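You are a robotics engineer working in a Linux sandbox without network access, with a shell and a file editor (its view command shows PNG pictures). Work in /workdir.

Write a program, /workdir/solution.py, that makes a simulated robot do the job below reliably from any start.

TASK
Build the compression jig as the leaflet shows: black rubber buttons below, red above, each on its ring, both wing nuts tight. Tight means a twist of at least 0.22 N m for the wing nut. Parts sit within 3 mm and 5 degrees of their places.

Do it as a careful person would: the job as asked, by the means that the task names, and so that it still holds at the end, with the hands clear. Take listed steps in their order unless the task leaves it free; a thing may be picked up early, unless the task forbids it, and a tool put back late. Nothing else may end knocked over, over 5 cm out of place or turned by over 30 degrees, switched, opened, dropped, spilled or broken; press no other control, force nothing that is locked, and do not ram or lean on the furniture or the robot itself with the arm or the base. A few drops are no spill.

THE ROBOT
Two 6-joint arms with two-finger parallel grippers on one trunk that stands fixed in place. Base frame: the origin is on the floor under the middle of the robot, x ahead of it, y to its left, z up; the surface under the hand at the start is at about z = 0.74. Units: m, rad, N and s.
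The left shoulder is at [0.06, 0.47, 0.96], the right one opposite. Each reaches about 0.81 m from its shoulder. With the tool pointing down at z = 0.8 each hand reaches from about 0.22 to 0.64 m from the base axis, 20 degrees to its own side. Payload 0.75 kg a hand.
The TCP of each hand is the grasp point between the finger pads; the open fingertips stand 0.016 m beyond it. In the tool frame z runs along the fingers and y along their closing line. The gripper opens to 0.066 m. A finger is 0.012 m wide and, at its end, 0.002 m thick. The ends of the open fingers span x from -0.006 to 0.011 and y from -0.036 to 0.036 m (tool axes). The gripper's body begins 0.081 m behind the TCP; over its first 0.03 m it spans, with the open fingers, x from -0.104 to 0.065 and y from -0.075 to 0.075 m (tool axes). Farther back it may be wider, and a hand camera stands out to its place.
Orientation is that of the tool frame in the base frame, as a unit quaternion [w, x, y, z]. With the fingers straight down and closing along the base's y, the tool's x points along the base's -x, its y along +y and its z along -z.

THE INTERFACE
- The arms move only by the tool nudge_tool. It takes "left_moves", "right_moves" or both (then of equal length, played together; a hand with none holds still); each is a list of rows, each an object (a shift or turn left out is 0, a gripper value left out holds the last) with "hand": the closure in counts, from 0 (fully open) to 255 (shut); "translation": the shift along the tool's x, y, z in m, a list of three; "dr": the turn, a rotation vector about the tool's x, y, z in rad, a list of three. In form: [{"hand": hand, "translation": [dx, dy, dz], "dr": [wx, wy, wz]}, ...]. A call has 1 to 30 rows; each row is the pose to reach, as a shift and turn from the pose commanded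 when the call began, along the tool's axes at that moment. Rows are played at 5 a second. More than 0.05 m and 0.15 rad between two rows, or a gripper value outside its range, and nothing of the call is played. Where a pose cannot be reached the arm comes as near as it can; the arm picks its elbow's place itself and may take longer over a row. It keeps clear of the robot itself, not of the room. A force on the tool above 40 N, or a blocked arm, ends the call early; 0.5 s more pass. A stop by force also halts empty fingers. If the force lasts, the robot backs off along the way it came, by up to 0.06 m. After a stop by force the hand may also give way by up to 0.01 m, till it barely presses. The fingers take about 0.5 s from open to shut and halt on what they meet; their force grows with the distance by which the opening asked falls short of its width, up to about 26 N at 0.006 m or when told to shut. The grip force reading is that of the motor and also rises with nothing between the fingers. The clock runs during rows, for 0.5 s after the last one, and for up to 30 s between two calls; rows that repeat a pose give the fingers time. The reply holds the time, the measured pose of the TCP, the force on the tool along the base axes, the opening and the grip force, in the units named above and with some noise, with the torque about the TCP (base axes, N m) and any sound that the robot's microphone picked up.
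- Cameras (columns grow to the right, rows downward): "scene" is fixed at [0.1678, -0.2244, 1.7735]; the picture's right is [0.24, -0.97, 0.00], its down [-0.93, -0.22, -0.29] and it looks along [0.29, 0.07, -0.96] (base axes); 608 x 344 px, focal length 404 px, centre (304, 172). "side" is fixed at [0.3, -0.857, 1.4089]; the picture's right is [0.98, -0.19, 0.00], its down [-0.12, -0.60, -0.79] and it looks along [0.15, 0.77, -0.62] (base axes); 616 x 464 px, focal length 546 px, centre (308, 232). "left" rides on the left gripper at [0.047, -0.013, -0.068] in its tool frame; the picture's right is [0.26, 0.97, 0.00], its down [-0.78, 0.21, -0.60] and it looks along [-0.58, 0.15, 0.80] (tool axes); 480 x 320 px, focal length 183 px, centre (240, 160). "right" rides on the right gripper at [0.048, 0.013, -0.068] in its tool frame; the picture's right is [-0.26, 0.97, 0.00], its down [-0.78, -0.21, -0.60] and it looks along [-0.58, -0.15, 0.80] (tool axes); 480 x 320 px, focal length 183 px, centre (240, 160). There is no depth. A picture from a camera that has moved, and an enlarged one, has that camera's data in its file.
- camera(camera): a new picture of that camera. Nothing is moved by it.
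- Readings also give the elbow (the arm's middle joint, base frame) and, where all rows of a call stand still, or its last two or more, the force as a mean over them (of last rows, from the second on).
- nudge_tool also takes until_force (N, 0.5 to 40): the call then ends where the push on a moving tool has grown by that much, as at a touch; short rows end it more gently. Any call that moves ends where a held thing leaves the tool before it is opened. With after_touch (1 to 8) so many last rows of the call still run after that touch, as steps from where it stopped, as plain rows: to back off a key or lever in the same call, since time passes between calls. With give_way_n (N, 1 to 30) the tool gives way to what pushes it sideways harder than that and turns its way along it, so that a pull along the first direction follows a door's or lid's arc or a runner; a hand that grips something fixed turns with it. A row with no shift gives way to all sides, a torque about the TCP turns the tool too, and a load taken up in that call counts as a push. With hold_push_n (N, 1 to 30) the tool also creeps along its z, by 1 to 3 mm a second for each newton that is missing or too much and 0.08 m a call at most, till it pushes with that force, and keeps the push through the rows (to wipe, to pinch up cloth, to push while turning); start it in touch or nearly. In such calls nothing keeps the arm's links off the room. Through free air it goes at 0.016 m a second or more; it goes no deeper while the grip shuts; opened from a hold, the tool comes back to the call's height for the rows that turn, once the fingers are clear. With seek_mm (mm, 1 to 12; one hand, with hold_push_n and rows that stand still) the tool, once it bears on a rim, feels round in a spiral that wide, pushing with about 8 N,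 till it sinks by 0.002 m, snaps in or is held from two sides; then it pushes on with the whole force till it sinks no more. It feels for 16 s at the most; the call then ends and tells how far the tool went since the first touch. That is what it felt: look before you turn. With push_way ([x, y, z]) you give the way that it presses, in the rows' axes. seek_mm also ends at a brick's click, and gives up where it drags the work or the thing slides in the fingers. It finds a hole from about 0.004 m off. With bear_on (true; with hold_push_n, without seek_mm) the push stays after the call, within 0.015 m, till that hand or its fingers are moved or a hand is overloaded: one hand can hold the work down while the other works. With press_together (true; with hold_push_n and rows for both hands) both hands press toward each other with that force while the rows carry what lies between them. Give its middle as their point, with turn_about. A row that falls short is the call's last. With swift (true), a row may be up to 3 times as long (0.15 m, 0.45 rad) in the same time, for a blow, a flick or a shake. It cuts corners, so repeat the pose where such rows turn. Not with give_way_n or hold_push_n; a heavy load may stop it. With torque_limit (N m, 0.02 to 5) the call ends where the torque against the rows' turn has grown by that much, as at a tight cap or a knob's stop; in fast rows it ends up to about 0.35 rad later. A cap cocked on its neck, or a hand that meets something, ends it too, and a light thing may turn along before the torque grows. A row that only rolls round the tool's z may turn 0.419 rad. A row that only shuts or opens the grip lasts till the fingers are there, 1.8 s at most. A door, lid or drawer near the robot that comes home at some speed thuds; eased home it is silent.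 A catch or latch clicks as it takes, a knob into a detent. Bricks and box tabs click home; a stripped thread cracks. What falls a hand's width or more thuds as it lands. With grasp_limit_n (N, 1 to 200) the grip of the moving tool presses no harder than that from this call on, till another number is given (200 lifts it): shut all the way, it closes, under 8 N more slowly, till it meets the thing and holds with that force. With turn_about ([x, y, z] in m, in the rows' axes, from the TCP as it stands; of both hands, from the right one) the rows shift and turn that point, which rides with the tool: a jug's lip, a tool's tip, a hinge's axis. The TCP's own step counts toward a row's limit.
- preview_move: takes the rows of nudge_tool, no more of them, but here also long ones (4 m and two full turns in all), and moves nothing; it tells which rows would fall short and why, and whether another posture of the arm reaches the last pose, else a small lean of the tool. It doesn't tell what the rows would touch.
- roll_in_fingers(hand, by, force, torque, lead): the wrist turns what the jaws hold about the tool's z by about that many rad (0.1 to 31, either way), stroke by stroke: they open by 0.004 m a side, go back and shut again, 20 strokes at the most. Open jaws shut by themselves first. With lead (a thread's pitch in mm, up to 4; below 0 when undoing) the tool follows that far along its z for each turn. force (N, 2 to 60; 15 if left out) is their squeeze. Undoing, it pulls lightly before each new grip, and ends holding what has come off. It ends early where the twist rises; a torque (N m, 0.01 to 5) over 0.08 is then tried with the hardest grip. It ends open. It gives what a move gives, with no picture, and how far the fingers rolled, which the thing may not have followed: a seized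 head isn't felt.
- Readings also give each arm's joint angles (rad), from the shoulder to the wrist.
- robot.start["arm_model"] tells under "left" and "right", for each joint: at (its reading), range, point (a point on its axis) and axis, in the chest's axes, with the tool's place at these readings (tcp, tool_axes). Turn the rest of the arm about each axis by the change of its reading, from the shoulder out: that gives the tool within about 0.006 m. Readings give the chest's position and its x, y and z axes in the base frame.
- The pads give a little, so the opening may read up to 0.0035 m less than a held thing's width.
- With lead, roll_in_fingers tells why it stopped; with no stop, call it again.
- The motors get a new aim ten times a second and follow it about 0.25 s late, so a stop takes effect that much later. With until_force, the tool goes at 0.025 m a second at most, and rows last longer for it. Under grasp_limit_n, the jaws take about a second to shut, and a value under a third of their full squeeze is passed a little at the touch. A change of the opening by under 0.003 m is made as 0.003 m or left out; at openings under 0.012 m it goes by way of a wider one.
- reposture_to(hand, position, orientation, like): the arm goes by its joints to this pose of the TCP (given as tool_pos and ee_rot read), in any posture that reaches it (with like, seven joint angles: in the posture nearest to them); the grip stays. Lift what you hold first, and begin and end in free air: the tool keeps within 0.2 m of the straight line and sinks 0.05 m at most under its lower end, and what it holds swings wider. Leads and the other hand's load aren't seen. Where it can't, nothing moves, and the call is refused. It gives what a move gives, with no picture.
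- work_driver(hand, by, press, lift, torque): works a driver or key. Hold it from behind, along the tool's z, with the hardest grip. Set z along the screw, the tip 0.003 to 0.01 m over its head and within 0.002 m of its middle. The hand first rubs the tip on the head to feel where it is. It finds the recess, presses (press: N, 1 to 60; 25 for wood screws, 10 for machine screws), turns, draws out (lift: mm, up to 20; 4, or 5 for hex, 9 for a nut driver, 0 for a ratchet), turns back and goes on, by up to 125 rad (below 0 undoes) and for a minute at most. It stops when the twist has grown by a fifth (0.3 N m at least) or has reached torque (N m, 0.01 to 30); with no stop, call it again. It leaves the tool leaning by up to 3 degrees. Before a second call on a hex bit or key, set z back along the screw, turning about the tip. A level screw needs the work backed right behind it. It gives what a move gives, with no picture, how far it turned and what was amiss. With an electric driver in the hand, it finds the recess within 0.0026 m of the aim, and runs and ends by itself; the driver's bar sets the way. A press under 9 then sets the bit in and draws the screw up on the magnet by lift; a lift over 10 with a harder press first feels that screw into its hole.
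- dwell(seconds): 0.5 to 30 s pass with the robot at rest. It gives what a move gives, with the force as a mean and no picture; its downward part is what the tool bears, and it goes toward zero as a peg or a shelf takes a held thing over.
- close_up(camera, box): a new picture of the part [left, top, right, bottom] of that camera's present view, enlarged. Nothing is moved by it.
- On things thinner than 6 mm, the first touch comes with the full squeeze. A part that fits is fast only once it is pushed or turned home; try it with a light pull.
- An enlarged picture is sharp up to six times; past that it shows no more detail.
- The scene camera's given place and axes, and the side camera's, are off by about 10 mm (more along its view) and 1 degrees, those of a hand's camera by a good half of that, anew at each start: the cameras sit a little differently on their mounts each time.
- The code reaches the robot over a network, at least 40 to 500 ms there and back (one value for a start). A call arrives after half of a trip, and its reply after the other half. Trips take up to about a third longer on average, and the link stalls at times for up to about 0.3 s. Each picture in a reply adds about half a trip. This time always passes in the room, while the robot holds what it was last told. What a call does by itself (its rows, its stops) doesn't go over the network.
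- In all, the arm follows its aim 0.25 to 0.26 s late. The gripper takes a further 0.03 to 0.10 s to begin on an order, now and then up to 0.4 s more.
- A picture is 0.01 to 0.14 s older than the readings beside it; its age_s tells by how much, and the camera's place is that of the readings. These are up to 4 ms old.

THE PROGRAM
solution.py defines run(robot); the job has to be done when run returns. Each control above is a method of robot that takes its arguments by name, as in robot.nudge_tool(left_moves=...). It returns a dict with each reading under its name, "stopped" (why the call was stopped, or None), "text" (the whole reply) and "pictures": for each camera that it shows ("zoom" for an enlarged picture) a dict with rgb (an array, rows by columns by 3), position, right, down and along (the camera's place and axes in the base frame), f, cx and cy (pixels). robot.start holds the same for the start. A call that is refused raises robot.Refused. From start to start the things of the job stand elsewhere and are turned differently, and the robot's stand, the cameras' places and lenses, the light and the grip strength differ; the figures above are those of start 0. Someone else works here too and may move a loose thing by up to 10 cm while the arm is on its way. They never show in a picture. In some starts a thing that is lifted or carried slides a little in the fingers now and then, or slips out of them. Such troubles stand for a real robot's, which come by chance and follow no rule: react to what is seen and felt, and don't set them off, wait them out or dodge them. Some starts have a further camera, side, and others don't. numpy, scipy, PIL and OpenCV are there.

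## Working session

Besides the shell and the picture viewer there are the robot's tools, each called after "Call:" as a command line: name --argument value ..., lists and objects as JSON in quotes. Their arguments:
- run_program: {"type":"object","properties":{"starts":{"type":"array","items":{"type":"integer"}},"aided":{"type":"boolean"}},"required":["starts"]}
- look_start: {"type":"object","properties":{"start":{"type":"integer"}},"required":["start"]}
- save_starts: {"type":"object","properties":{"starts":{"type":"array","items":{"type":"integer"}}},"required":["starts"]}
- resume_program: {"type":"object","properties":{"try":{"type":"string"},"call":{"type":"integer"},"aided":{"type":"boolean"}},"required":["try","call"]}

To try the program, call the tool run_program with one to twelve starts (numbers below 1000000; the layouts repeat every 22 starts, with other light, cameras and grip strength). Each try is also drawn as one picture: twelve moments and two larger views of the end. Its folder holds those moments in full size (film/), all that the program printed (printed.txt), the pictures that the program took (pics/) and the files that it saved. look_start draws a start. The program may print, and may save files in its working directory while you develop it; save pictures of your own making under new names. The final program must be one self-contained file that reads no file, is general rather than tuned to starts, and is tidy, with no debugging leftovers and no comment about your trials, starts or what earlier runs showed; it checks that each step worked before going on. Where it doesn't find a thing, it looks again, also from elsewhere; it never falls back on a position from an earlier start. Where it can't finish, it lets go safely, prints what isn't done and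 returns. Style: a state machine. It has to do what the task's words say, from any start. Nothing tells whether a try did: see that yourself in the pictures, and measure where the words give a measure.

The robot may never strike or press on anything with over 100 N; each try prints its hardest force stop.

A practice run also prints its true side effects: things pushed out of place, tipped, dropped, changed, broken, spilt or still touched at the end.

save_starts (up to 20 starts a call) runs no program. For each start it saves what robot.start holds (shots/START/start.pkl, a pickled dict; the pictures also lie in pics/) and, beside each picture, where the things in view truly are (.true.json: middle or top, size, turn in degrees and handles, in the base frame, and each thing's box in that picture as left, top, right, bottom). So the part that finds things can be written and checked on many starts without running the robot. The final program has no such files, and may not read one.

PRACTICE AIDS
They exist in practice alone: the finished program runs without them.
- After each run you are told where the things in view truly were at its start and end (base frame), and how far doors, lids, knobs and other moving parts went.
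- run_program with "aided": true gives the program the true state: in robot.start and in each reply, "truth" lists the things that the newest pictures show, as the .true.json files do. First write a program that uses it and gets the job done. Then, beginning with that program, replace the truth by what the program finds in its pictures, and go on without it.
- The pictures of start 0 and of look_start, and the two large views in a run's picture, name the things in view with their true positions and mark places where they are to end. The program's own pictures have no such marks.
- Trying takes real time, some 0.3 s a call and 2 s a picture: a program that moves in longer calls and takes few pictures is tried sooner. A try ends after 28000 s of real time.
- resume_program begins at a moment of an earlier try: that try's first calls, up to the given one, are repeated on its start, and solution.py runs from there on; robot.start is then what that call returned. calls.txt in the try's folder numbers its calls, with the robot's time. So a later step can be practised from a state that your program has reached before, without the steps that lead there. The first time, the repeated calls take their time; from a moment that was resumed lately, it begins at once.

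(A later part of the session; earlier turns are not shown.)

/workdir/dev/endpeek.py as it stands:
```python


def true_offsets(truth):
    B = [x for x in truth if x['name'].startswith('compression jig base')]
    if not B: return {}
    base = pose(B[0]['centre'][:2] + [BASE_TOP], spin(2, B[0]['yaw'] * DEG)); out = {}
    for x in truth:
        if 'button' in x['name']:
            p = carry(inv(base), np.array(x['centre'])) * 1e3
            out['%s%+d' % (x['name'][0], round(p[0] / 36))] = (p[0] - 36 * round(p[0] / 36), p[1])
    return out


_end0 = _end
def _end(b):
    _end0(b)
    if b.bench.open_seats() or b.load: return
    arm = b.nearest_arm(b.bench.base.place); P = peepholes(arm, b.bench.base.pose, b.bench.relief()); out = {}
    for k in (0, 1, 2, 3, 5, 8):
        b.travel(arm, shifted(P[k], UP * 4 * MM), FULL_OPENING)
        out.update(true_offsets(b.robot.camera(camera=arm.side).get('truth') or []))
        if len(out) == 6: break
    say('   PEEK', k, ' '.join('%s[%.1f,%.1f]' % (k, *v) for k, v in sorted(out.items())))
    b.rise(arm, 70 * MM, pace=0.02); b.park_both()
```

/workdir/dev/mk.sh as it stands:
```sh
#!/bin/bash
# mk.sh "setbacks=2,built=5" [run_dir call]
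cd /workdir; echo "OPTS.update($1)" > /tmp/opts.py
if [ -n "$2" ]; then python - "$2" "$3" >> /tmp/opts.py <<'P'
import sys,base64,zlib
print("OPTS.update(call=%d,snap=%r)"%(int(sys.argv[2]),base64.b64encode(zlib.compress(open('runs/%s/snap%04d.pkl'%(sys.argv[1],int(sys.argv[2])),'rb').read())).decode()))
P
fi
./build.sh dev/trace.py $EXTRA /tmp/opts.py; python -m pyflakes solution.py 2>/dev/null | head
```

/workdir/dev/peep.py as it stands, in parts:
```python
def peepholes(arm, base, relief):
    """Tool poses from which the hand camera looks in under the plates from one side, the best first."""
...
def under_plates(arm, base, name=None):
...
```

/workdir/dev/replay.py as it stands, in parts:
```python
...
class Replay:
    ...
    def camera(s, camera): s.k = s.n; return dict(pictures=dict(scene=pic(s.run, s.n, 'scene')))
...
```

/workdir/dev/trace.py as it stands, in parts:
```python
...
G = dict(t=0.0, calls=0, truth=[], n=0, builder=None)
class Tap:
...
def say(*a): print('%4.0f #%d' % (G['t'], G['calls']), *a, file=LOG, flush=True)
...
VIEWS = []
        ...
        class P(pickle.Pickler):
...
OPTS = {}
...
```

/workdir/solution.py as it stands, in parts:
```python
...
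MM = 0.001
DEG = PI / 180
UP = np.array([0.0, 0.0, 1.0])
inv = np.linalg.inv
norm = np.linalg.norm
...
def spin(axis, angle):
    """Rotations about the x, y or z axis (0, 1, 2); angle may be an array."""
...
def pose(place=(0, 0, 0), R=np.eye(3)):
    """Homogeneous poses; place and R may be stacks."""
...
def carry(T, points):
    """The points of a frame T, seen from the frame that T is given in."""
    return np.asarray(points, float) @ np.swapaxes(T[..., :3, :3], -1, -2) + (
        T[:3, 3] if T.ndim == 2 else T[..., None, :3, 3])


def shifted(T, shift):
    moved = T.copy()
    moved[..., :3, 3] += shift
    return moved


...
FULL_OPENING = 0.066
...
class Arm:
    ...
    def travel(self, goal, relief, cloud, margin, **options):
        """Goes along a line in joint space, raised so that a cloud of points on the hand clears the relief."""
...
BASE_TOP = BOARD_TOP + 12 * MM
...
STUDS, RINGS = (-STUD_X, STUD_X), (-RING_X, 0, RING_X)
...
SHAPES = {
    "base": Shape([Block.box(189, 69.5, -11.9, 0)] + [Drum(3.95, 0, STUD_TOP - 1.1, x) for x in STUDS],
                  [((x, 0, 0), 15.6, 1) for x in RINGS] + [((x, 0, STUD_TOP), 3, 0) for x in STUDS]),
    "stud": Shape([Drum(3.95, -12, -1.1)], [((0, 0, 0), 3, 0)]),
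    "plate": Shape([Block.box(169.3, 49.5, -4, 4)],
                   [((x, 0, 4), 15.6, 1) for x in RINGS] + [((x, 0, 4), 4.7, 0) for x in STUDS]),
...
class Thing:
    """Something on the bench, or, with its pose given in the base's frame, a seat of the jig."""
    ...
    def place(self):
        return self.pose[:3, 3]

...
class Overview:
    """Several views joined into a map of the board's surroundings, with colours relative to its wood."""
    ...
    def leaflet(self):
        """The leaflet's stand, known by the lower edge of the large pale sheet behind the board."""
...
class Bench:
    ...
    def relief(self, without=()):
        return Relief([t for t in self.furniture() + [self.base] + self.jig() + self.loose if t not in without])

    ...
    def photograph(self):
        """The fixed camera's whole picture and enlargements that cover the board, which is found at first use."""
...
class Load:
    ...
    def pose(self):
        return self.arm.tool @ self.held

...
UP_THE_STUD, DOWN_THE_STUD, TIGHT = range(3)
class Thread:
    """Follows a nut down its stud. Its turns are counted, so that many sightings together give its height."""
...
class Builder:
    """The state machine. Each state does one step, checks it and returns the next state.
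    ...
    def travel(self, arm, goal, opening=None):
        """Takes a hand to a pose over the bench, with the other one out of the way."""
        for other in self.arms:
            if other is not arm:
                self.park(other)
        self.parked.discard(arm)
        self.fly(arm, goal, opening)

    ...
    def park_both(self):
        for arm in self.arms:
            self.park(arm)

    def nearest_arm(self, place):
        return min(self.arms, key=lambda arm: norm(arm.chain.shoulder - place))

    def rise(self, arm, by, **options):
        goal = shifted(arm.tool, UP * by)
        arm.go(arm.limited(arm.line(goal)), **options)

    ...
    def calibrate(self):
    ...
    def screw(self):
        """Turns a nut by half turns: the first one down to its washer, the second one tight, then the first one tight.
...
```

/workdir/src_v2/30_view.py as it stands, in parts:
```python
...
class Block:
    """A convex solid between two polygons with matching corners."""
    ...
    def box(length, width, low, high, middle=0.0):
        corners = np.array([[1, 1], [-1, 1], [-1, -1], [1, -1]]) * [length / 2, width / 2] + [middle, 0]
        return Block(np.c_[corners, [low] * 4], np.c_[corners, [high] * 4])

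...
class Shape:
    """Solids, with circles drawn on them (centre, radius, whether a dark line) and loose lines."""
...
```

View /workdir/pics/m.png

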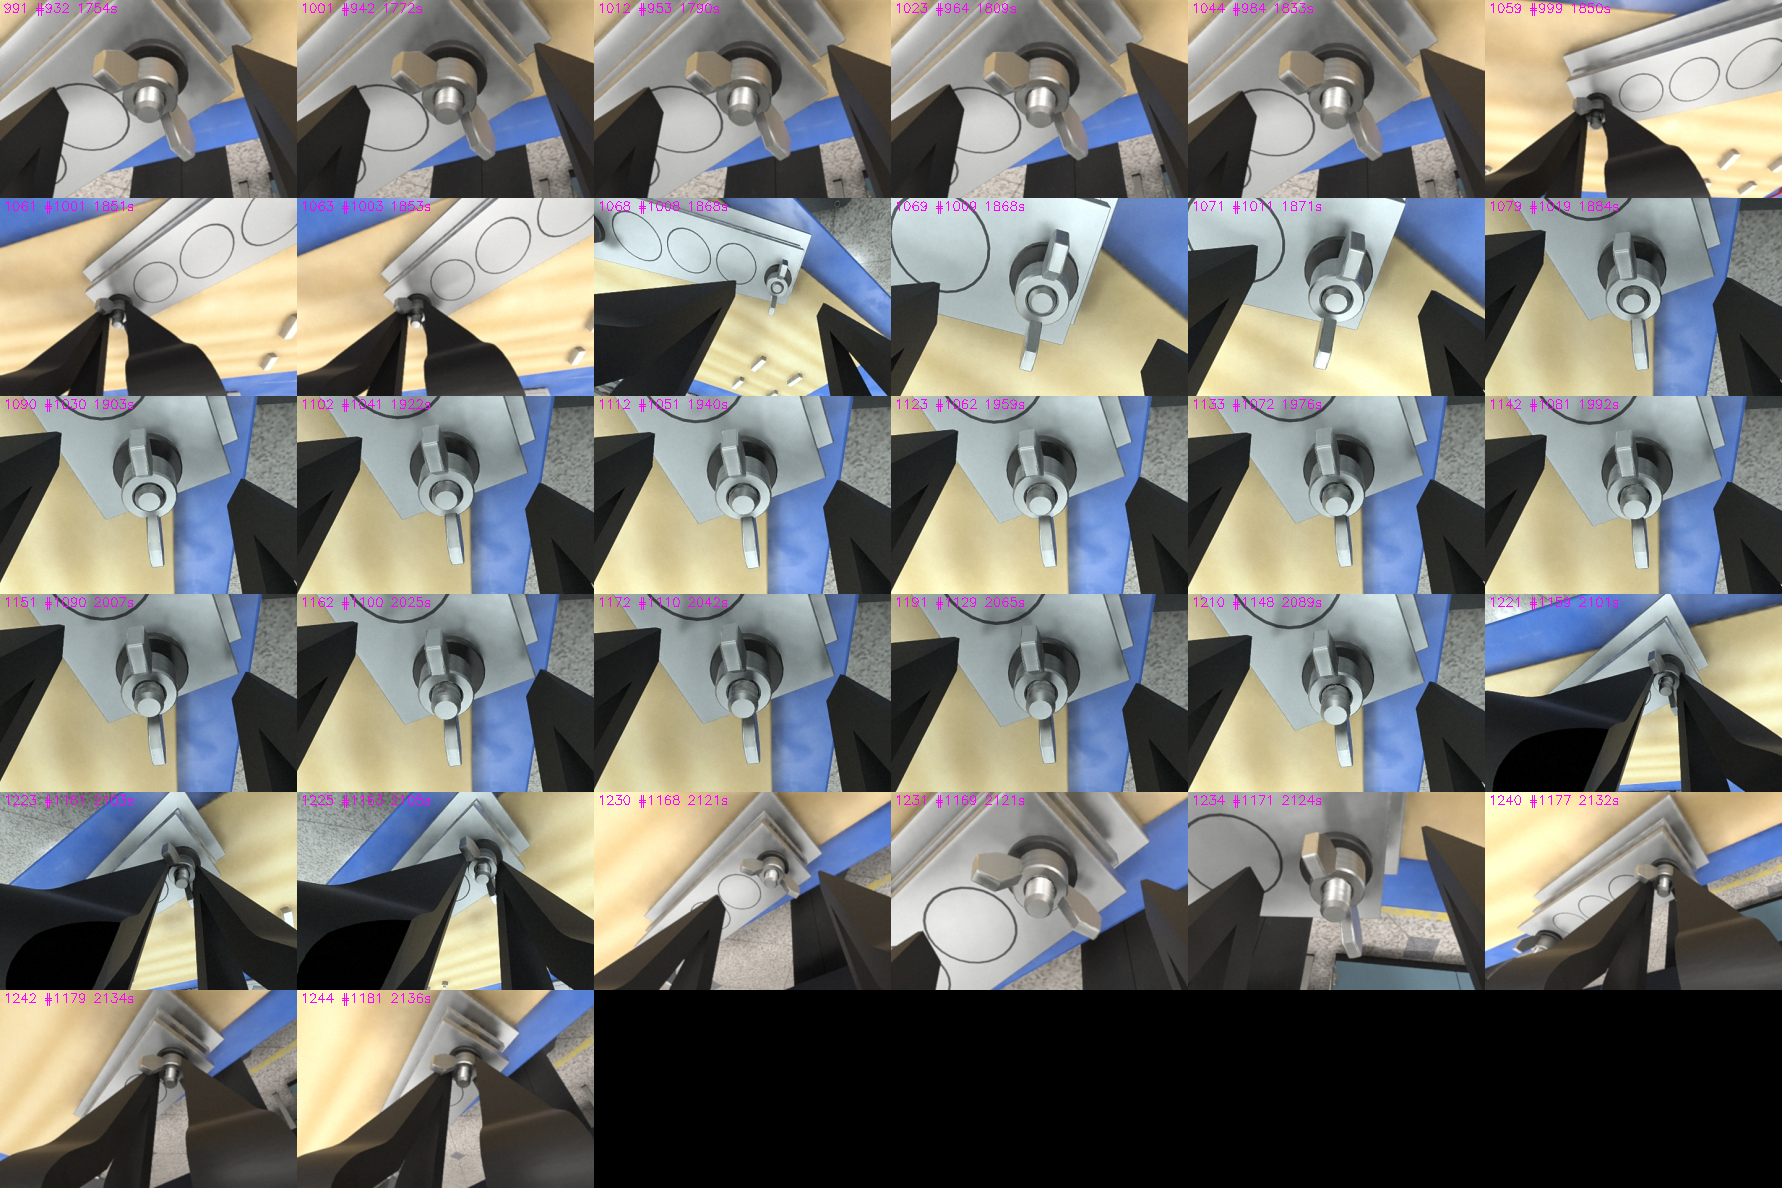

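```bash
cd /workdir && sed -n 95,354p src/50_survey.py; sed -n 1,25p dev/trace.py | cut -c1-260; sed -n 300,320p src/20_arm.py
```

```text
        self.outside = np.maximum(abs(x) - BOARD_HALF[0], abs(y) - BOARD_HALF[1])
        self.source, best = np.full(x.shape, -1), np.zeros(x.shape)
        colours = np.zeros(self.points.shape, np.float32)
        for number, view in enumerate(views):
            pixels = view.pixels(self.points)
            worth = np.minimum(np.minimum(pixels, view.size - pixels).min(-1), 150) / view.pixel_size(board[:3, 3]) ** 2
            worth[self.shadows(view, view.blockers)] = 0
            wood = (worth > 0) & (self.outside < 0)
            if wood.sum() > 5000:
                seen, better = sample(view.log, pixels), worth > best
                colours[better] = seen[better] - np.median(seen[wood][::7], axis=0)
                self.source[better], best[better] = number, worth[better]
        red, yellow, light = colours[..., 0] - colours[..., 1], colours[..., 1] - colours[..., 2], colours.mean(-1)
        grey = (abs(red + 0.04) < 0.16) & (yellow > -0.36)
        dark, steel = grey & (light < -0.5), grey & (yellow < -0.08) & (light > -0.55)
        self.pale = grey & (light > -0.3) & (self.source >= 0)
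        holes = np.minimum(3 * (ring_mean(light, 7, 10) - ring_mean(light, 0, 3)), 0.9) - ring_mean(steel, 14, 18)
        self.masks = {"base": steel, "plate": steel, "nut": steel, "washer": dark, "black": dark,
                      "red": red > 0.3, "spacer": (yellow > 0.1) & (red < 0.25)}
        self.holes = holes * (ring_mean(light, 6, 9).clip(None, 0) > -0.2)
        self.table = self.table_top(np.dstack([red, yellow]))

    def table_top(self, hues):
        """The cells over the table: those hemmed in by the hue that is found round the board."""
        hue = np.median(hues[(self.outside > 5 * MM) & (self.outside < 25 * MM)], axis=0)
        top = (norm(hues - hue, axis=-1) < 0.22) | (self.outside < 25 * MM)
        top = cv2.morphologyEx(top.astype(np.uint8), cv2.MORPH_CLOSE, np.ones((7, 7), np.uint8))
        outline = max(cv2.findContours(top, cv2.RETR_EXTERNAL, cv2.CHAIN_APPROX_SIMPLE)[0], key=cv2.contourArea)
        return cv2.drawContours(np.zeros_like(top), [outline], 0, 1, -1) > 0

    def shadows(self, view, things):
        """The cells that these (shape, pose) cover in a view."""
        covered = np.zeros(self.source.shape, np.uint8)
        for shape, T in things:
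            for solid in shape.solids:
                pixels = view.pixels(carry(T, solid.corners))
                feet = np.array([view.hit(pixel, self.points[0, 0, 2]) for pixel in pixels])
                cells = np.clip(carry(inv(self.board), feet)[:, :2] / MM + self.HALF, -5000, 5000)
                cv2.fillConvexPoly(covered, cv2.convexHull(cells[:, ::-1].astype(np.int32)), 1)
        return cv2.dilate(covered, np.ones((5, 5), np.uint8)) > 0

    def likeness(self, kind, known):
        """How much each cell looks like the middle of such a part, leaving out the things already known."""
        free = self.table.copy()
        for number, view in enumerate(self.views):
            free &= ~(self.shadows(view, known) & (self.source == number))
        mask = self.masks[kind] & free
        if kind in ("base", "plate"):
            return ring_mean(mask, 0, 45) * (self.outside < 30 * MM)
        if kind == "washer":
            return ring_mean(mask, 6, 10) - ring_mean(mask, 0, 3) - 2 * ring_mean(mask, 15, 19)
        if kind == "nut":
            return 1.5 * ring_mean(mask, 0, 15) - 2 * ring_mean(mask, 26, 32)
        if kind == "spacer":
            return np.maximum(ring_mean(mask, 0, 10) - ring_mean(mask, 15, 19), self.holes * free)
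        return ring_mean(mask, 0, 11) - ring_mean(mask, 20, 24)

    def clutter(self, kind, known):
        """A coarse map of the places beside the board where something other than the known things looks like a part."""
        alike = (self.likeness(kind, [(thing.shape, thing.pose) for thing in known]) > 0.1) & (self.outside > 12 * MM)
        return cv2.dilate(alike.astype(np.uint8), np.ones((13, 13), np.uint8))[::4, ::4] > 0

    def find(self, kind, count, known, ground, decoys=(), clutter=None):
        """The count likeliest parts of a kind; known holds the things that they cannot be."""
        others = [(thing.shape, thing.pose) for thing in known]
        likeness, shape, found = self.likeness(kind, others), SHAPES[kind], []
        likeness *= np.interp(self.outside, [20 * MM, 120 * MM], [1, 0.5])
        doubts = np.zeros(likeness.shape) if clutter is None else np.kron(clutter, np.ones((4, 4)))
        likeness *= 1 - 0.6 * doubts
        large = shape.radius > 50 * MM
        for _ in range(count + 3 + min(3 * len(decoys), 9)):
            cell = np.unravel_index(likeness.argmax(), likeness.shape)
            like, view = likeness[cell], self.views[self.source[cell]]
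            if like < 0.1:
                break
            cv2.circle(likeness, (int(cell[1]), int(cell[0])), 40 if large else 20, 0, -1)
            pixel = view.pixels(self.points[cell])
            ray = np.array([view.hit(pixel, level) for level in np.arange(0.82, TABLE, -2 * MM)])
            place = ray[np.argmax(ray[:, 2] - ground.under(ray) < 7 * MM)]
            merit, fit = locate(view, kind, place, 60 * MM if large else 7 * MM, ground, others,
                                reaches=(6, 4, 3, 2) if large else (3, 2, 2))
            if fit and fit.trust > 0.4:
                doubt = 2 * doubts[cell] + sum(norm(fit.pose[:2, 3] - decoy[:2]) < 15 * MM for decoy in decoys)
                found.append((merit + 0.6 * like - 0.3 * doubt, Thing(kind, fit.pose)))
        chosen = []
        for _, thing in sorted(found, key=lambda entry: -entry[0]):
            if all(norm(thing.place - other.place) > (45 if large else 12) * MM for other in chosen):
                chosen.append(thing)
        return chosen[:count]

    def leaflet(self):
        """The leaflet's stand, known by the lower edge of the large pale sheet behind the board."""
        sheet = self.pale & (self.outside > 4 * MM)
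        sheet[:self.HALF[0]] = False
        sheet = cv2.morphologyEx(sheet.astype(np.uint8), cv2.MORPH_OPEN, np.ones((5, 5), np.uint8))
        sheet = cv2.morphologyEx(sheet, cv2.MORPH_CLOSE, np.ones((9, 9), np.uint8))
        outlines = cv2.findContours(sheet, cv2.RETR_EXTERNAL, cv2.CHAIN_APPROX_NONE)[0]
        for outline in sorted(outlines, key=cv2.contourArea, reverse=True)[:3]:
            corners = cv2.approxPolyDP(cv2.convexHull(outline), 6, True)[:, 0, ::-1]
            sides = [(a, b) for a, b in zip(corners, np.roll(corners, 1, 0))
                     if abs(b[1] - a[1]) > 300 and max(a[0], b[0]) < 2 * self.HALF[0] - 10]
            if sides:
                ends = []
                for cell in map(tuple, min(sides, key=lambda side: side[0][0] + side[1][0])):
                    view = self.views[self.source[cell]]
                    ends.append(view.hit(view.pixels(self.points[cell]), TABLE))
                along = ends[1] - ends[0]
                return Thing("leaflet", pose(np.mean(ends, 0), spin(2, -np.arctan(along[0] / along[1]))))
        return Thing("leaflet", self.board @ pose([BOARD_HALF[0] + 20 * MM, 0, TABLE - BOARD_TOP]))


class Bench:
    """What is known of the things on the table, and the fixed camera that surveys them."""

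    def __init__(self, robot):
        self.robot = robot
        self.camera = self.board = self.slab = self.base = None
        self.fixtures, self.loose, self.decoys, self.clutter = [], [], [], {}
        self.seats, self.built = leaflet_seats(), []

    def jig(self, seats=None):
        """The parts that are on the base already, or those on these seats."""
        return [Thing(seat.kind, self.base.pose @ seat.pose) for seat in (self.built if seats is None else seats)]

    def uncovered(self):
        """The seats whose parts are on the base with no plate over them."""
        top = max((seat.place[2] for seat in self.built if seat.kind == "plate"), default=0)
        return [seat for seat in self.built if seat.place[2] > top]

    def strays(self):
        """The loose parts that lie on the base or on what is built."""
        return [thing for thing in self.loose if thing.corners[:, 2].min() > BASE_TOP - 3 * MM
                and Site.gaps(state_of(self.base.pose), np.r_[thing.place[:2], 0][None])[0] == 0]

    def furniture(self):
        return [self.slab, Thing("beam", pose()), *self.fixtures]

    def relief(self, without=()):
        return Relief([t for t in self.furniture() + [self.base] + self.jig() + self.loose if t not in without])

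    def ground(self):
        """The surfaces that a loose part may rest on, apart from the washers' pegs."""
        return self.relief(without=self.loose + [thing for thing in self.fixtures if thing.kind == "peg"])

    def blockers(self, without=None):
        return [(t.shape, t.pose) for t in [self.base] + self.jig() + self.loose if t is not without]

    def open_seats(self):
        return [seat for seat in self.seats if seat not in self.built]

    def missing(self, kind):
        return sum(seat.kind == kind for seat in self.open_seats())

    def photograph(self):
        """The fixed camera's whole picture and enlargements that cover the board, which is found at first use."""
        wide = self.robot.camera(camera="scene")["pictures"]["scene"]
        first = self.board is None
        if first:
            camera = pose(wide["position"], proper(np.array([wide["right"], wide["down"], wide["along"]]).T))
            view = View(wide, camera)
            guesses = [pose([0.5, 0, BOARD_TOP], R) for R in spin(2, np.arange(-20, 21, 2) * DEG)]
            board = Fit([(view, BOARD_RIM, ())], view.search(BOARD_RIM, guesses, 0.25)[0][1], [0.03] * 6).pose
        else:
            camera, board = self.camera, self.board.pose
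        views = [View(wide, camera)]
        for middle in carry(inv(camera) @ board, [(x, y, 0) for x in (-0.11, 0.11) for y in (-0.3, 0, 0.3)]):
            tile = self.robot.close_up(camera="scene", box=zoom_box(wide, middle, 0.155))
            views.append(View(tile["pictures"]["zoom"], camera))
        if first:
            fit = Fit([(view, BOARD_RIM, ()) for view in views[1:]], board, [0.03] * 6, reaches=(6, 4, 3, 2))
            if fit.support < 0.5:
                raise Setback("the board is not to be seen")
            self.board = Thing("board", pose([*fit.pose[:2, 3], BOARD_TOP], spin(2, yaw_of(fit.pose))))
            self.camera = self.board.pose @ inv(fit.pose) @ camera
            for view in views:
                view.camera = self.camera
        return views

    def survey(self, load, more_views=()):
        """Finds the base and all the parts that are still loose, except the load of a hand."""
        views = self.photograph() + list(more_views)
        overview, self.slab = Overview(views, self.board.pose), self.board
        first = not self.fixtures
        base = self.find_base(overview)
        self.base = Thing("base", on_board(base))
        self.built = [seat for seat in self.built if not self.has_strayed(seat, base, views[1:])]
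        if first:
            self.fixtures.append(overview.leaflet())
        self.loose = []
        for kind in ("plate", "red", "spacer", "washer", "black", "nut"):
            if kind in ("plate", "nut"):
                known = self.jig() + self.loose + [self.base] + (self.fixtures[1:] if kind == "nut" else [])
            else:
                known = self.jig(self.uncovered()) + [thing for thing in self.loose if thing.kind != "plate"]
            ground = self.relief(without=self.loose)
            if first and kind in STANDS:
                ground.fine += np.ptp(SHAPES[STANDS[kind]].corners[:, 2])
            count = self.missing(kind) - bool(load and load.kind == kind)
            found = overview.find(kind, count, known, ground, self.decoys, self.clutter.get(kind))
            if first:
                self.clutter[kind] = overview.clutter(kind, known + found)
            if first and kind in STANDS:
                top = BOARD_TOP + np.ptp(SHAPES[STANDS[kind]].corners[:, 2])
                self.fixtures += [Thing(STANDS[kind], pose([*t.place[:2], top], spin(2, yaw_of(t.pose))))
                                  for t in found]
            self.loose += found

    def find_base(self, overview):
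        """The pose of the base, which is looked for where it was, and then all over the board."""
        if self.base:
            stack = [(thing.shape, thing.pose) for thing in self.jig()]
            sights = [(view, self.base.shape, stack) for view in overview.views[1:]]
            fit = max((Fit(sights, self.base.pose @ pose([along * MM, 0, 0]), FLAT_SPREAD, reaches=(4, 3, 2))
                       for along in range(-15, 16, 5)), key=lambda fit: fit.trust)
            if fit.trust > 0.7:
                return fit.pose
        found = overview.find("base", 1, [], Relief([Thing("board", self.board.pose @ pose(R=np.diag([1.3, 1.2, 1])))]))
        if not found:
            raise Setback("the base is not to be seen")
        reversed_ends = self.base is not None and found[0].pose[:3, 0] @ self.base.pose[:3, 0] < 0
        return found[0].pose @ pose(R=spin(2, PI * reversed_ends))

    def has_strayed(self, seat, base, views):
        """Whether this seat's part is an uncovered button that is no longer on its ring."""
        if seat.kind not in BUTTONS or seat not in self.uncovered():
            return False
        others = [(other.shape, base @ other.pose) for other in self.built if other is not seat]
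        fit = Fit([(view, seat.shape, others + [(SHAPES["base"], base)]) for view in views], base @ seat.pose,
                  [4 * MM, 4 * MM, 0.3 * MM, DEG, DEG, 0.2], reaches=(4, 3, 2, 2)).shaken()
        return fit.trust < 0.65 or norm(carry(inv(base), fit.pose[:3, 3]) - seat.place) > 2.4 * MM

    def see_rim(self, view, place, others):
        """Near an edge, shifts the board's slab to where a hand sees it; returns the edge as a thing that hides."""
        board, self.slab = self.board.pose, self.board
        local = carry(inv(board), place)
        gaps = abs(abs(local[:2]) - BOARD_HALF)
        if gaps.min() > 30 * MM:
            return []
        outward = np.eye(3)[gaps.argmin()] * np.sign(local)
        rim = board @ pose(np.where(outward, outward * np.r_[BOARD_HALF, 0], local * [1, 1, 0]),
                           spin(2, np.arctan2(outward[1], outward[0])))
        edges = RIM_LINES[int(carry(inv(rim), view.eye)[0] > 0)]
        fit = max((Fit([(view, edges, others)], rim @ pose([shift * MM, 0, 0]), RIM_SPREAD, rim)
                   for shift in (0, -3, 3, -6, 6)), key=lambda fit: fit.trust)
        if fit.trust < 0.4:
            return []
        self.slab = Thing("board", fit.pose @ inv(rim) @ board)
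        return [(SHAPES["rim"], fit.pose)]

    def register(self, base):
        """Shifts all that the fixed camera has told, so that the base is where the hands see it."""
        shift = base @ inv(self.base.pose)
        self.camera = shift @ self.camera
        for thing in [self.board, self.base] + self.fixtures + self.loose:
            thing.pose = shift @ thing.pose


def on_board(base):
    """The pose of the base, set exactly level on the board."""
    return pose([base[0, 3], base[1, 3], BASE_TOP], spin(2, yaw_of(base)))


# ================= dev trace =================
import pickle, time, traceback
np.set_printoptions(precision=1, suppress=True, linewidth=200)
KIND = dict(brass='spacer', thick='washer', red='red', black='black', wing='nut', pressure='plate', compression='base')
G = dict(t=0.0, calls=0, truth=[], n=0, builder=None)
class Tap:
    def __init__(s, r): s.r = r; s.Refused = r.Refused; s.start = r.start
    def __getattr__(s, name):
        f = getattr(s.r, name)
        def g(**k):
            out = f(**k); G['calls'] += 1; G['t'] = out.get('time', G['t'])
            for h in ('left', 'right'):
                if h + '_moves' in k or k.get('hand') == h:
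                    r = lambda n, m=1, d=2: (np.array(out[h + '_' + n]) * m).round(d).tolist()
                    print(G['calls'], '%.1f' % G['t'], h[0], len(k.get(h + '_moves', [])), 'p', r('tool_pos', 1e3, 1), 'F', r('wrist_force'), 'T', r('wrist_torque'), 'w', r('grip_width', 1e3), 'q', r('joint angles', 1, 3), (out['stopped'] or '')[:90], file=FUL
            if out.get('pictures'): G['truth'] = out.get('truth') or []
            if out.get('stopped'): say('  STOP', name, out['stopped'])
            if 'sound' in out.get('text', '').lower() or 'thud' in out.get('text', ''): say('  SOUND', [l for l in out['text'].split('\n') if 'ound' in l or 'thud' in l])
            if 'short' in out.get('text', ''): say('  SHORT', [l[:200] for l in out['text'].split('\n') if 'short' in l])
            return out
        return g
LOG, FULL = open('trace.txt', 'a'), open('full.txt', 'a')
def say(*a): print('%4.0f #%d' % (G['t'], G['calls']), *a, file=LOG, flush=True)
        self.play([self.aim] * rows, opening, **options)
        return self.width

    def shut(self, force):
        """Shuts the fingers with this force, and returns their opening once they have come to rest."""
        width = self.grip(0, 1, grasp_limit_n=force)
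        for _ in range(4):
            if width - self.grip(0, 1) < 0.4 * MM:
                break
            width = self.width
        return self.width

    # pictures

    def look(self, point, radius, tool=None):
        """A picture from the hand camera, enlarged round a ball, in the frame where the tool has this pose."""
        tool = self.tool if tool is None else tool
        box = zoom_box(self.wide, carry(inv(tool @ self.mount), point), radius)
        picture = self.robot.close_up(camera=self.side, box=box)["pictures"]["zoom"]
        return View(picture, tool @ self.mount, [(finger_shapes(self.width)[1], tool)])
```

```bash
cd /workdir && cat > dev/diag.py <<'E'


def peek(b, tag):
    arm = b.nearest_arm(b.bench.base.place); P = peepholes(arm, b.bench.base.pose, b.bench.relief()); out = {}; other = {}
    for k in (0, 1, 2, 3, 5, 8):
        b.travel(arm, shifted(P[k], UP * 4 * MM), FULL_OPENING)
        tr = b.robot.camera(camera=arm.side).get('truth') or []
        out.update(true_offsets(tr))
        for x in tr:
            if x['name'][:4] in ('wing', 'pres', 'thic'): other[x['name']] = (x['centre'], x.get('yaw'), x.get('tilt'))
        if len(out) == 6: break
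    say('   PEEK', tag, k, ' '.join('%s[%.1f,%.1f]' % (k, *v) for k, v in sorted(out.items())))
    say('   REST', other)
    say('   SEEN', under_plates(arm, b.bench.base.pose, 'peek_%s_%d' % (tag, G['calls']))[1])
    b.rise(arm, 70 * MM, pace=0.02)


def run(robot):
    tap = Tap(robot); b = Builder(tap); G['builder'] = b; G['calls'] += OPTS['at']
    try:
        t = tap.camera(camera='scene')['truth']
        B = [x for x in t if x['name'].startswith('compression jig base')][0]
        base = pose(B['centre'][:2] + [BASE_TOP], spin(2, B['yaw'] * DEG))
        say('truth', [(x['name'][:6], x['centre'], x.get('yaw'), x.get('tilt')) for x in t])
        b.park_both(); views = b.bench.photograph(); b.bench.slab = b.bench.board
        b.bench.fixtures = [Overview(views, b.bench.board.pose).leaflet()]
        b.bench.base = Thing('base', base); b.bench.built = list(b.bench.seats)
        seats = [s for s in b.bench.seats if s.kind == 'nut']
        for x in t:
            if x['name'].startswith('wing'):
                p = carry(inv(base), np.array(x['centre'])); s = min(seats, key=lambda s: norm((s.place - p)[:2]))
                b.threads[s] = Thread(s, pose([*s.place[:2], p[2]], spin(2, (x['yaw'] - B['yaw']) * DEG)))
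                say('nut', p * 1e3)
        peek(b, 'first')
        plain = SHAPES['base']
        tops = [s for s in b.bench.seats if s.kind == 'plate']
        SHAPES['base'] = Shape(list(plain.solids) + [Block.box(169.3, 49.5, s.place[2] / MM - 4, s.place[2] / MM + 4) for s in tops], [((x, 0, 41), 15.6, 1) for x in RINGS])
        b.calibrate(); SHAPES['base'] = plain
        peek(b, 'cal')
        for th in b.threads.values():
            if th.height < 49 * MM: th.stage = OPTS.get('low_stage', 1)
        for n in range(OPTS.get('passes', 4)):
            if all(th.stage == TIGHT for th in b.threads.values()): break
            b.screw(); peek(b, 'pass%d' % n)
        b.park_both()
    except Exception: say(traceback.format_exc()); print('CRASH')
    pickle.dump(VIEWS, open('views.pkl', 'wb'))
E
grep -n "def box" -A8 src/30_view.py; grep -n "class Shape" -A22 src/30_view.py
EXTRA="dev/peep.py dev/endpeek.py dev/diag.py" dev/mk.sh "setbacks=30,watch=0,at=1005"; python -c "import ast;ast.parse(open('solution.py').read())"
```

```text
61:    def box(length, width, low, high, middle=0.0):
62-        corners = np.array([[1, 1], [-1, 1], [-1, -1], [1, -1]]) * [length / 2, width / 2] + [middle, 0]
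63-        return Block(np.c_[corners, [low] * 4], np.c_[corners, [high] * 4])
64-
65-    def edges(self, eye, spacing):
66-        return np.vstack([straight(a, b, spacing) for a, b in self.lines])
67-
68-    def hides(self, eye, points):
69-        slope = (points - eye) @ self.faces[:, :3].T + 1e-15
74:class Shape:
75-    """Solids, with circles drawn on them (centre, radius, whether a dark line) and loose lines."""
76-
77-    def __init__(self, solids, circles=(), lines=()):
78-        self.solids, self.circles, self.lines = solids, circles, lines
79-        self.corners = np.vstack([s.corners for s in solids] + [np.array(line) for line in lines])
80-        self.radius = norm(self.corners, axis=1).max()
81-
82-    def hides(self, eye, points):
83-        hidden = np.zeros(len(points), bool)
84-        for solid in self.solids:
85-            hidden |= solid.hides(eye, points)
86-        return hidden
87-
88-    def outline(self, eye, spacing):
89-        """Rows of point, tangent and dark-line flag for all the edges that the eye can see."""
90-        found = [(s.edges(eye, spacing), 0) for s in self.solids]
91-        found += [(straight(a, b, spacing), 0) for a, b in self.lines]
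92-        found += [(circle(np.array(c) * MM, r * MM, spacing), dark) for c, r, dark in self.circles]
93-        rows = np.vstack([np.c_[edge, np.full(len(edge), dark)] for edge, dark in found])
94-        return rows[~self.hides(eye, rows[:, :3])]
95-
96-
2761 solution.py
```

Call:
resume_program --try "050_start324" --call 1005 --aided true

```text
start 324: the program ran to its end; ended at 2290 s after 254 calls; force stops 0; side effects: none; picture: runs/051_start324/film.png
truly, at the start (base frame, m): compression jig base middle [0.347, -0.045, 0.79], turned -80.0 degrees; brass spacer middle [0.577, -0.038, 0.757], turned -128.0 degrees; brass spacer middle [0.382, 0.206, 0.757], turned -67.0 degrees; black rubber button middle [0.393, -0.257, 0.758], turned 135.0 degrees; black rubber button middle [0.665, -0.402, 0.753], turned 63.0 degrees; black rubber button middle [0.371, -0.182, 0.758], turned 57.0 degrees; pressure plate middle [0.515, 0.14, 0.766], turned -90.0 degrees; brass spacer middle [0.378, 0.16, 0.757], turned 98.0 degrees; brass spacer middle [0.429, 0.161, 0.757], turned 92.0 degrees; red rubber button middle [0.43, -0.162, 0.758], turned 176.0 degrees; red rubber button middle [0.649, -0.157, 0.758], turned -153.0 degrees; red rubber button middle [0.663, -0.345, 0.753], turned -141.0 degrees; pressure plate middle [0.6, 0.14, 0.766], turned -90.0 degrees; thick washer middle [0.58, -0.25, 0.762], turned -90.0 degrees; thick washer middle [0.58, -0.31, 0.762], turned -90.0 degrees; wing nut middle [0.579, -0.173, 0.76], turned 51.0 degrees
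truly, at the end (base frame, m): compression jig base middle [0.363, -0.046, 0.79], turned -81.0 degrees; brass spacer middle [0.374, -0.115, 0.769], turned -109.0 degrees; brass spacer middle [0.352, 0.023, 0.769], turned -96.0 degrees; black rubber button middle [0.368, -0.08, 0.77], turned -151.0 degrees; black rubber button middle [0.354, -0.011, 0.77], turned 130.0 degrees; black rubber button middle [0.361, -0.047, 0.77], turned 60.0 degrees; pressure plate middle [0.364, -0.045, 0.78], turned -81.0 degrees; brass spacer middle [0.375, -0.115, 0.789], turned 178.0 degrees; brass spacer middle [0.353, 0.024, 0.789], turned 62.0 degrees; red rubber button middle [0.368, -0.08, 0.79], turned -109.0 degrees; red rubber button middle [0.364, -0.043, 0.79], turned -111.0 degrees; red rubber button middle [0.359, -0.002, 0.791], turned -75.0 degrees; pressure plate middle [0.363, -0.045, 0.801], turned -81.0 degrees; thick washer middle [0.352, 0.024, 0.807], turned -111.0 degrees; thick washer middle [0.374, -0.114, 0.806], turned -66.0 degrees; wing nut middle [0.352, 0.024, 0.819], turned -171.0 degrees
```

```bash
cd /workdir && grep -E "truth|PEEK|REST|SEEN|SCREW|nut|roll|stack|Trace|Error|cal base" runs/051_start324/trace.txt | cut -c1-330 | head -120
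```

```text
   0 #1008 truth [('compre', [0.371, -0.05, 0.79], -69.0, 0), ('brass ', [0.397, -0.116, 0.769], -97.0, 0), ('brass ', [0.346, 0.015, 0.769], -84.0, 0), ('black ', [0.357, -0.017, 0.77], 145.0, 0), ('black ', [0.372, -0.051, 0.77], 71.0, 0), ('pressu', [0.372, -0.05, 0.78], -68.0, 0), ('brass ', [0.397, -0.115, 0.789], -172.0, 0
1866 #1019 nut [-69.6  -0.   63. ]
1866 #1019 nut [70.  1. 54.]
1875 #1021    PEEK first 0 b+0[1.3,0.6] b+1[0.0,-1.0] b-1[0.2,-1.2] r+0[0.4,0.9] r+1[0.4,-0.0] r-1[-0.4,0.0]
1875 #1021    REST {'pressure plate': ([0.371, -0.051, 0.801], -69.0, 1), 'thick washer': ([0.397, -0.115, 0.806], -54.0, 1), 'wing nut': ([0.346, 0.015, 0.827], -159.0, 0)}
1875 #1022    SEEN 0.72 b-1[-1.2,-7.6]0.70 b+0[-4.8,-1.1]0.94 b+1[0.5,-7.1]0.74 r-1[0.7,-10.3]0.80 r+0[-0.1,-9.3]0.65 r+1[1.3,-9.7]0.74
1897 #1033    cal base trust0.94 left off[ -9.2   0.4  -0.3  72.  -11.6  -2.5] mount[-4.7  0.9  6.9] res0.2 err[-6.3 -7.6] yaw0.1
1902 #1035    cal base trust0.85 left off[-7.6  4.2 -8.  56.6 -3.2 -6.7] mount[-4.3  1.7  7. ] res0.8 err[-4.2 -5.5] yaw-0.1
1907 #1037    cal base trust0.92 left off[-5.8  2.5 -6.3 54.7 -7.6  0.6] mount[-4.6  1.3  6.9] res1.1 err[-4.1 -6. ] yaw0.2
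1913 #1039    cal base trust0.91 left off[-4.7  3.1 -6.6 50.3 -5.5  4.2] mount[-4.6  1.3  7.1] res1.2 err[-3.8 -5.7] yaw0.3
1917 #1041    cal base trust0.92 left off[-4.1  2.8 -6.8 49.1 -3.6  7. ] mount[-4.6  1.4  7.2] res1.3 err[-4.2 -5.2] yaw0.5
1921 #1043    cal base trust0.90 left off[-4.4  1.6 -4.6 47.4 -2.8  6.5] mount[-4.2  1.3  7.5] res2.3 err[-3.9 -4.3] yaw0.4
1938 #1052    cal base trust0.81 right off[-20.4  -1.9   2.2  51.8  54.3 -58.4] mount[ 9.8 10.4 -1.2] res2.2 err[-9.5 -7.4] yaw-0.2
1943 #1054    cal base trust0.88 right off[-20.2  -6.2   8.6  45.8  38.5 -65.7] mount[ 9.7 10.2 -1.4] res2.2 err[-6.3 -5.6] yaw0.2
1948 #1056    cal base trust0.92 right off[-18.1   5.3  -4.2  34.3  28.8 -59.4] mount[ 9.6 11.1 -1.1] res3.1 err[-1.2 -2.4] yaw0.5
1955 #1058    cal base trust0.89 right off[-17.    4.8  -3.5  33.   27.2 -59.4] mount[10.1 10.8 -1. ] res3.2 err[-1.1 -2.2] yaw0.5
1960 #1060    cal base trust0.79 right off[-16.    4.6  -3.   31.9  27.2 -56.5] mount[ 9.7 10.8 -1. ] res3.3 err[-1.3 -2.3] yaw0.4
1966 #1062    cal base trust0.85 right off[-17.5   6.4  -5.5  34.4  26.7 -57.5] mount[ 9.2 10.6 -1.2] res2.9 err[-0.8 -1.8] yaw0.3
1969 #1064    PEEK cal 0 b+0[1.3,0.6] b+1[0.0,-1.0] b-1[0.2,-1.2] r+0[0.4,0.9] r+1[0.4,-0.0] r-1[-0.4,0.0]
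1969 #1064    REST {'pressure plate': ([0.371, -0.051, 0.801], -69.0, 1), 'thick washer': ([0.397, -0.115, 0.806], -54.0, 1), 'wing nut': ([0.346, 0.015, 0.827], -159.0, 0)}
1969 #1065    SEEN 0.82 b-1[2.1,-3.4]0.97 b+0[-0.4,-3.7]0.89 b+1[-0.6,-3.0]0.90 r-1[1.6,-1.1]0.99 r+0[-0.9,-1.7]0.96 r+1[-1.9,-1.6]1.00
1972 #1066 SCREW
1984 #1069    stack plate trust0.95 turn 0.1 err[-0.6 -3.1] yaw0.4
1984 #1070    nut nut trust0.84 foot 53.3 inbase[-70.7   0.   63.2] yaw-90 h53.00 err[-1.1 -2.6  0.9] tilt0/0
1987 #1072    nut nut trust0.87 foot 52.9 inbase[-70.6  -0.2  63.1] yaw-90 h53.00 err[-1.3 -2.7  0.8] tilt0/0
1996 #1077      roll 129 Tz 0.12 q6 -50 lag -0.004 w14.4 
2000 #1080    nut nut trust0.87 foot 52.4 inbase[-69.6   0.7  62.7] yaw164 h52.56 err[-0.5 -2.8  1.6] tilt0/0
2014 #1087      roll 180 Tz 0.16 q6 -27 lag -0.013 w14.4 
2015 #1088      roll 23 Tz 0.13 q6 -50 lag -0.009 w14.4 
2019 #1091    nut nut trust0.85 foot 51.5 inbase[-71.1  -0.1  61.4] yaw-15 h51.87 err[-0.  -2.8  0.4] tilt0/0
2033 #1098      roll 180 Tz 0.11 q6 -24 lag -0.016 w14.4 
2034 #1099      roll 26 Tz 0.14 q6 -50 lag -0.012 w14.2 
2038 #1102    nut nut trust0.86 foot 50.9 inbase[-70.    0.2  61.1] yaw163 h51.21 err[-0.8 -2.7  0.7] tilt0/0
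2050 #1108      roll 180 Tz 0.1 q6 -28 lag -0.013 w14.4 
2051 #1109      roll 22 Tz 0.14 q6 -50 lag -0.012 w14.4 
2055 #1112    nut nut trust0.87 foot 50.5 inbase[-70.   -0.1  60.9] yaw-17 h50.56 err[-0.9 -2.8  1.4] tilt0/0
2068 #1118      roll 180 Tz 0.15 q6 -28 lag -0.008 w14.2 
2069 #1119      roll 22 Tz 0.18 q6 -50 lag -0.010 w14.2 
2073 #1122    nut nut trust0.87 foot 49.8 inbase[-69.9   0.3  59.8] yaw165 h49.92 err[-0.6 -2.8  0.6] tilt0/0
2087 #1129      roll 180 Tz 0.11 q6 -26 lag -0.011 w14.4 
2088 #1130      roll 24 Tz 0.09 q6 -50 lag -0.009 w14.4 
2092 #1133    nut nut trust0.87 foot 49.4 inbase[-70.8  -0.2  59.4] yaw-15 h49.28 err[-0.1 -3.1  1.1] tilt0/0
2105 #1140      roll 180 Tz 0.15 q6 -25 lag -0.015 w14.4 
2106 #1141      roll 25 Tz 0.12 q6 -50 lag -0.011 w14.4 
2111 #1144    nut nut trust0.85 foot 48.7 inbase[-71.9  -0.3  58.8] yaw164 h48.67 err[-0.1 -3.4  1.7] tilt0/0
2123 #1150      roll 180 Tz 0.16 q6 -26 lag -0.007 w14.2 
2124 #1151      roll 24 Tz 0.16 q6 -50 lag -0.016 w14.2 
2128 #1154    nut nut trust0.84 foot 48.0 inbase[-70.6   0.2  57.8] yaw-16 h48.05 err[-0.1 -2.8  0.8] tilt0/0
2141 #1160      roll 180 Tz 0.19 q6 -26 lag -0.007 w14.2 
2142 #1161      roll 24 Tz 0.12 q6 -50 lag -0.010 w14.2 
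2146 #1164    nut nut trust0.84 foot 47.3 inbase[-70.5  -0.3  57.2] yaw164 h47.42 err[-0.5 -2.4  0.9] tilt0/0
2158 #1170      roll 180 Tz 0.15 q6 -26 lag -0.013 w14.2 
2160 #1171      roll 24 Tz 0.17 q6 -50 lag -0.009 w14.2 
2164 #1174    nut nut trust0.85 foot 46.6 inbase[-69.6  -0.   56.8] yaw-16 h46.77 err[-0.4 -2.7  0.3] tilt0/0
2174 #1180      roll 18 Tz 0.09 q6 135 lag -0.007 w15.1 
2175 #1181      roll 18 Tz 0.14 q6 117 lag -0.008 w15.1 
2176 #1182      roll 18 Tz 0.11 q6 99 lag -0.011 w15.1 
2177 #1183      roll 18 Tz 0.12 q6 81 lag -0.008 w15.1 
2178 #1184      roll 18 Tz 0.12 q6 63 lag -0.008 w15.1 
2179 #1185      roll 18 Tz 0.19 q6 45 lag -0.011 w15.1 
2180 #1186      roll 18 Tz 0.07 q6 28 lag -0.013 w14.9 
2181 #1187      roll 18 Tz 0.16 q6 10 lag -0.014 w14.4 
2182 #1188      roll 18 Tz 0.14 q6 -8 lag -0.012 w14.2 
2183 #1189      roll 18 Tz 0.1 q6 -26 lag -0.012 w14.2 
2184 #1190      roll 18 Tz 0.13 q6 -45 lag -0.011 w14.2 
2185 #1191      roll 5 Tz 0.19 q6 -50 lag -0.012 w14.2 
2189 #1194    nut nut trust0.82 foot 45.6 inbase[-70.4  -0.1  55.7] yaw164 h46.10 err[-0.6 -2.4  0.3] tilt0/0
2199 #1200      roll 18 Tz 0.12 q6 135 lag -0.011 w15.1 
2200 #1201      roll 18 Tz 0.14 q6 117 lag -0.013 w15.1 
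2201 #1202      roll 18 Tz 0.13 q6 99 lag -0.008 w15.1 
2202 #1203      roll 18 Tz 0.12 q6 81 lag -0.008 w15.1 
2202 #1204      roll 18 Tz 0.08 q6 63 lag -0.006 w14.4 
2203 #1205      roll 18 Tz 0.15 q6 46 lag -0.015 w14.4 
2204 #1206      roll 18 Tz 0.11 q6 27 lag -0.013 w14.2 
2205 #1207      roll 18 Tz 0.15 q6 9 lag -0.012 w14.2 
2206 #1208      roll 18 Tz 0.18 q6 -9 lag -0.013 w14.2 
2207 #1209      roll 18 Tz 0.19 q6 -27 lag -0.014 w14.2 
2208 #1210      roll 18 Tz 0.23 q6 -45 lag -0.012 w14.2 
2209 #1211      roll 5 Tz 0.17 q6 -50 lag -0.009 w14.2 
2213 #1214    nut nut trust0.84 foot 45.3 inbase[-70.4   1.1  55.8] yaw-13 h45.48 err[ 0.2 -2.6  0.9] tilt0/0
2222 #1219      roll 18 Tz 0.16 q6 139 lag -0.013 w15.1 
2222 #1220      roll 18 Tz 0.12 q6 121 lag -0.015 w15.1 
2224 #1221      roll 18 Tz 0.16 q6 103 lag -0.008 w15.1 
2224 #1222      roll 18 Tz 0.14 q6 85 lag -0.013 w14.4 
2226 #1223      roll 18 Tz 0.24 q6 67 lag -0.009 w14.4 
2226 #1224      roll 18 Tz 0.43 q6 49 lag -0.018 w14.6 
2226 #1225    stack plate trust0.95 turn 0.2 err[-1.5 -1.7] yaw-0.5
2228 #1226      roll 18 Tz 0.67 q6 31 lag -0.019 w17.3 
2228 #1227    stack plate trust0.71 turn -3.4 err[ 0.7 -6.1] yaw2.1
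2230 #1228      roll 6 Tz 0.93 q6 26 lag -0.033 w17.3 
2230 #1229    stack plate trust0.70 turn -4.0 err[ 1.3 -7. ] yaw3.1
2246 #1234    PEEK pass0 0 b+0[0.6,-2.2] b+1[-1.5,-0.6] b-1[0.7,-3.3] r+0[-1.8,1.4] r+1[-0.3,0.2] r-1[-8.3,2.5]
2246 #1234    REST {'pressure plate': ([0.361, -0.046, 0.801], -79.0, 0), 'thick washer': ([0.374, -0.114, 0.806], -64.0, 0), 'wing nut': ([0.347, 0.023, 0.819], -169.0, 0)}
2246 #1235    SEEN 0.81 b-1[-0.9,-2.7]1.00 b+0[-1.0,-2.2]1.00 b+1[0.2,-7.7]0.78 r-1[-0.7,-0.9]0.85 r+0[-4.4,2.3]0.96 r+1[-2.8,0.1]1.00
2249 #1236 SCREW
2253 #1238    stack plate trust0.93 turn -3.1 err[-1.2 -0.6] yaw-0.0
2253 #1239    nut nut trust0.86 foot 45.4 inbase[70.4  0.1 55.4] yaw118 h44.09 notruth
2257 #1241    nut nut trust0.87 foot 45.5 inbase[70.1  1.  55.8] yaw118 h44.09 notruth
2263 #1245      roll 18 Tz 0.11 q6 -152 lag 0.006 w14.4 
2265 #1246      roll 18 Tz 0.34 q6 -134 lag 0.009 w15.4 
2265 #1247    stack plate trust0.94 turn -0.0 err[-1.1 -0.7] yaw-0.1
2266 #1248      roll 18 Tz 0.7 q6 -117 lag 0.020 w16.8 
2266 #1249    stack plate trust0.89 turn 0.1 err[-1.  -0.9] yaw0.0
2268 #1250      roll 6 Tz 0.65 q6 -111 lag 0.022 w16.8 
2268 #1251    stack plate trust0.83 turn -1.6 err[-2.  -0.2] yaw0.4
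2275 #1255    PEEK pass1 0 b+0[0.7,-2.1] b+1[-1.6,-0.4] b-1[0.0,-3.4] r+0[-2.8,1.5] r+1[-1.6,-0.4] r-1[-8.1,2.9]
2275 #1255    REST {'pressure plate': ([0.363, -0.045, 0.801], -81.0, 0), 'thick washer': ([0.374, -0.114, 0.806], -66.0, 0), 'wing nut': ([0.352, 0.024, 0.819], -171.0, 0)}
2275 #1256    SEEN 0.65 b-1[0.5,2.3]0.84 b+0[-0.2,2.5]0.83 b+1[-0.7,8.9]0.73 r-1[0.0,5.1]0.79 r+0[-0.7,4.1]0.91 r+1[-1.2,4.7]0.81
```

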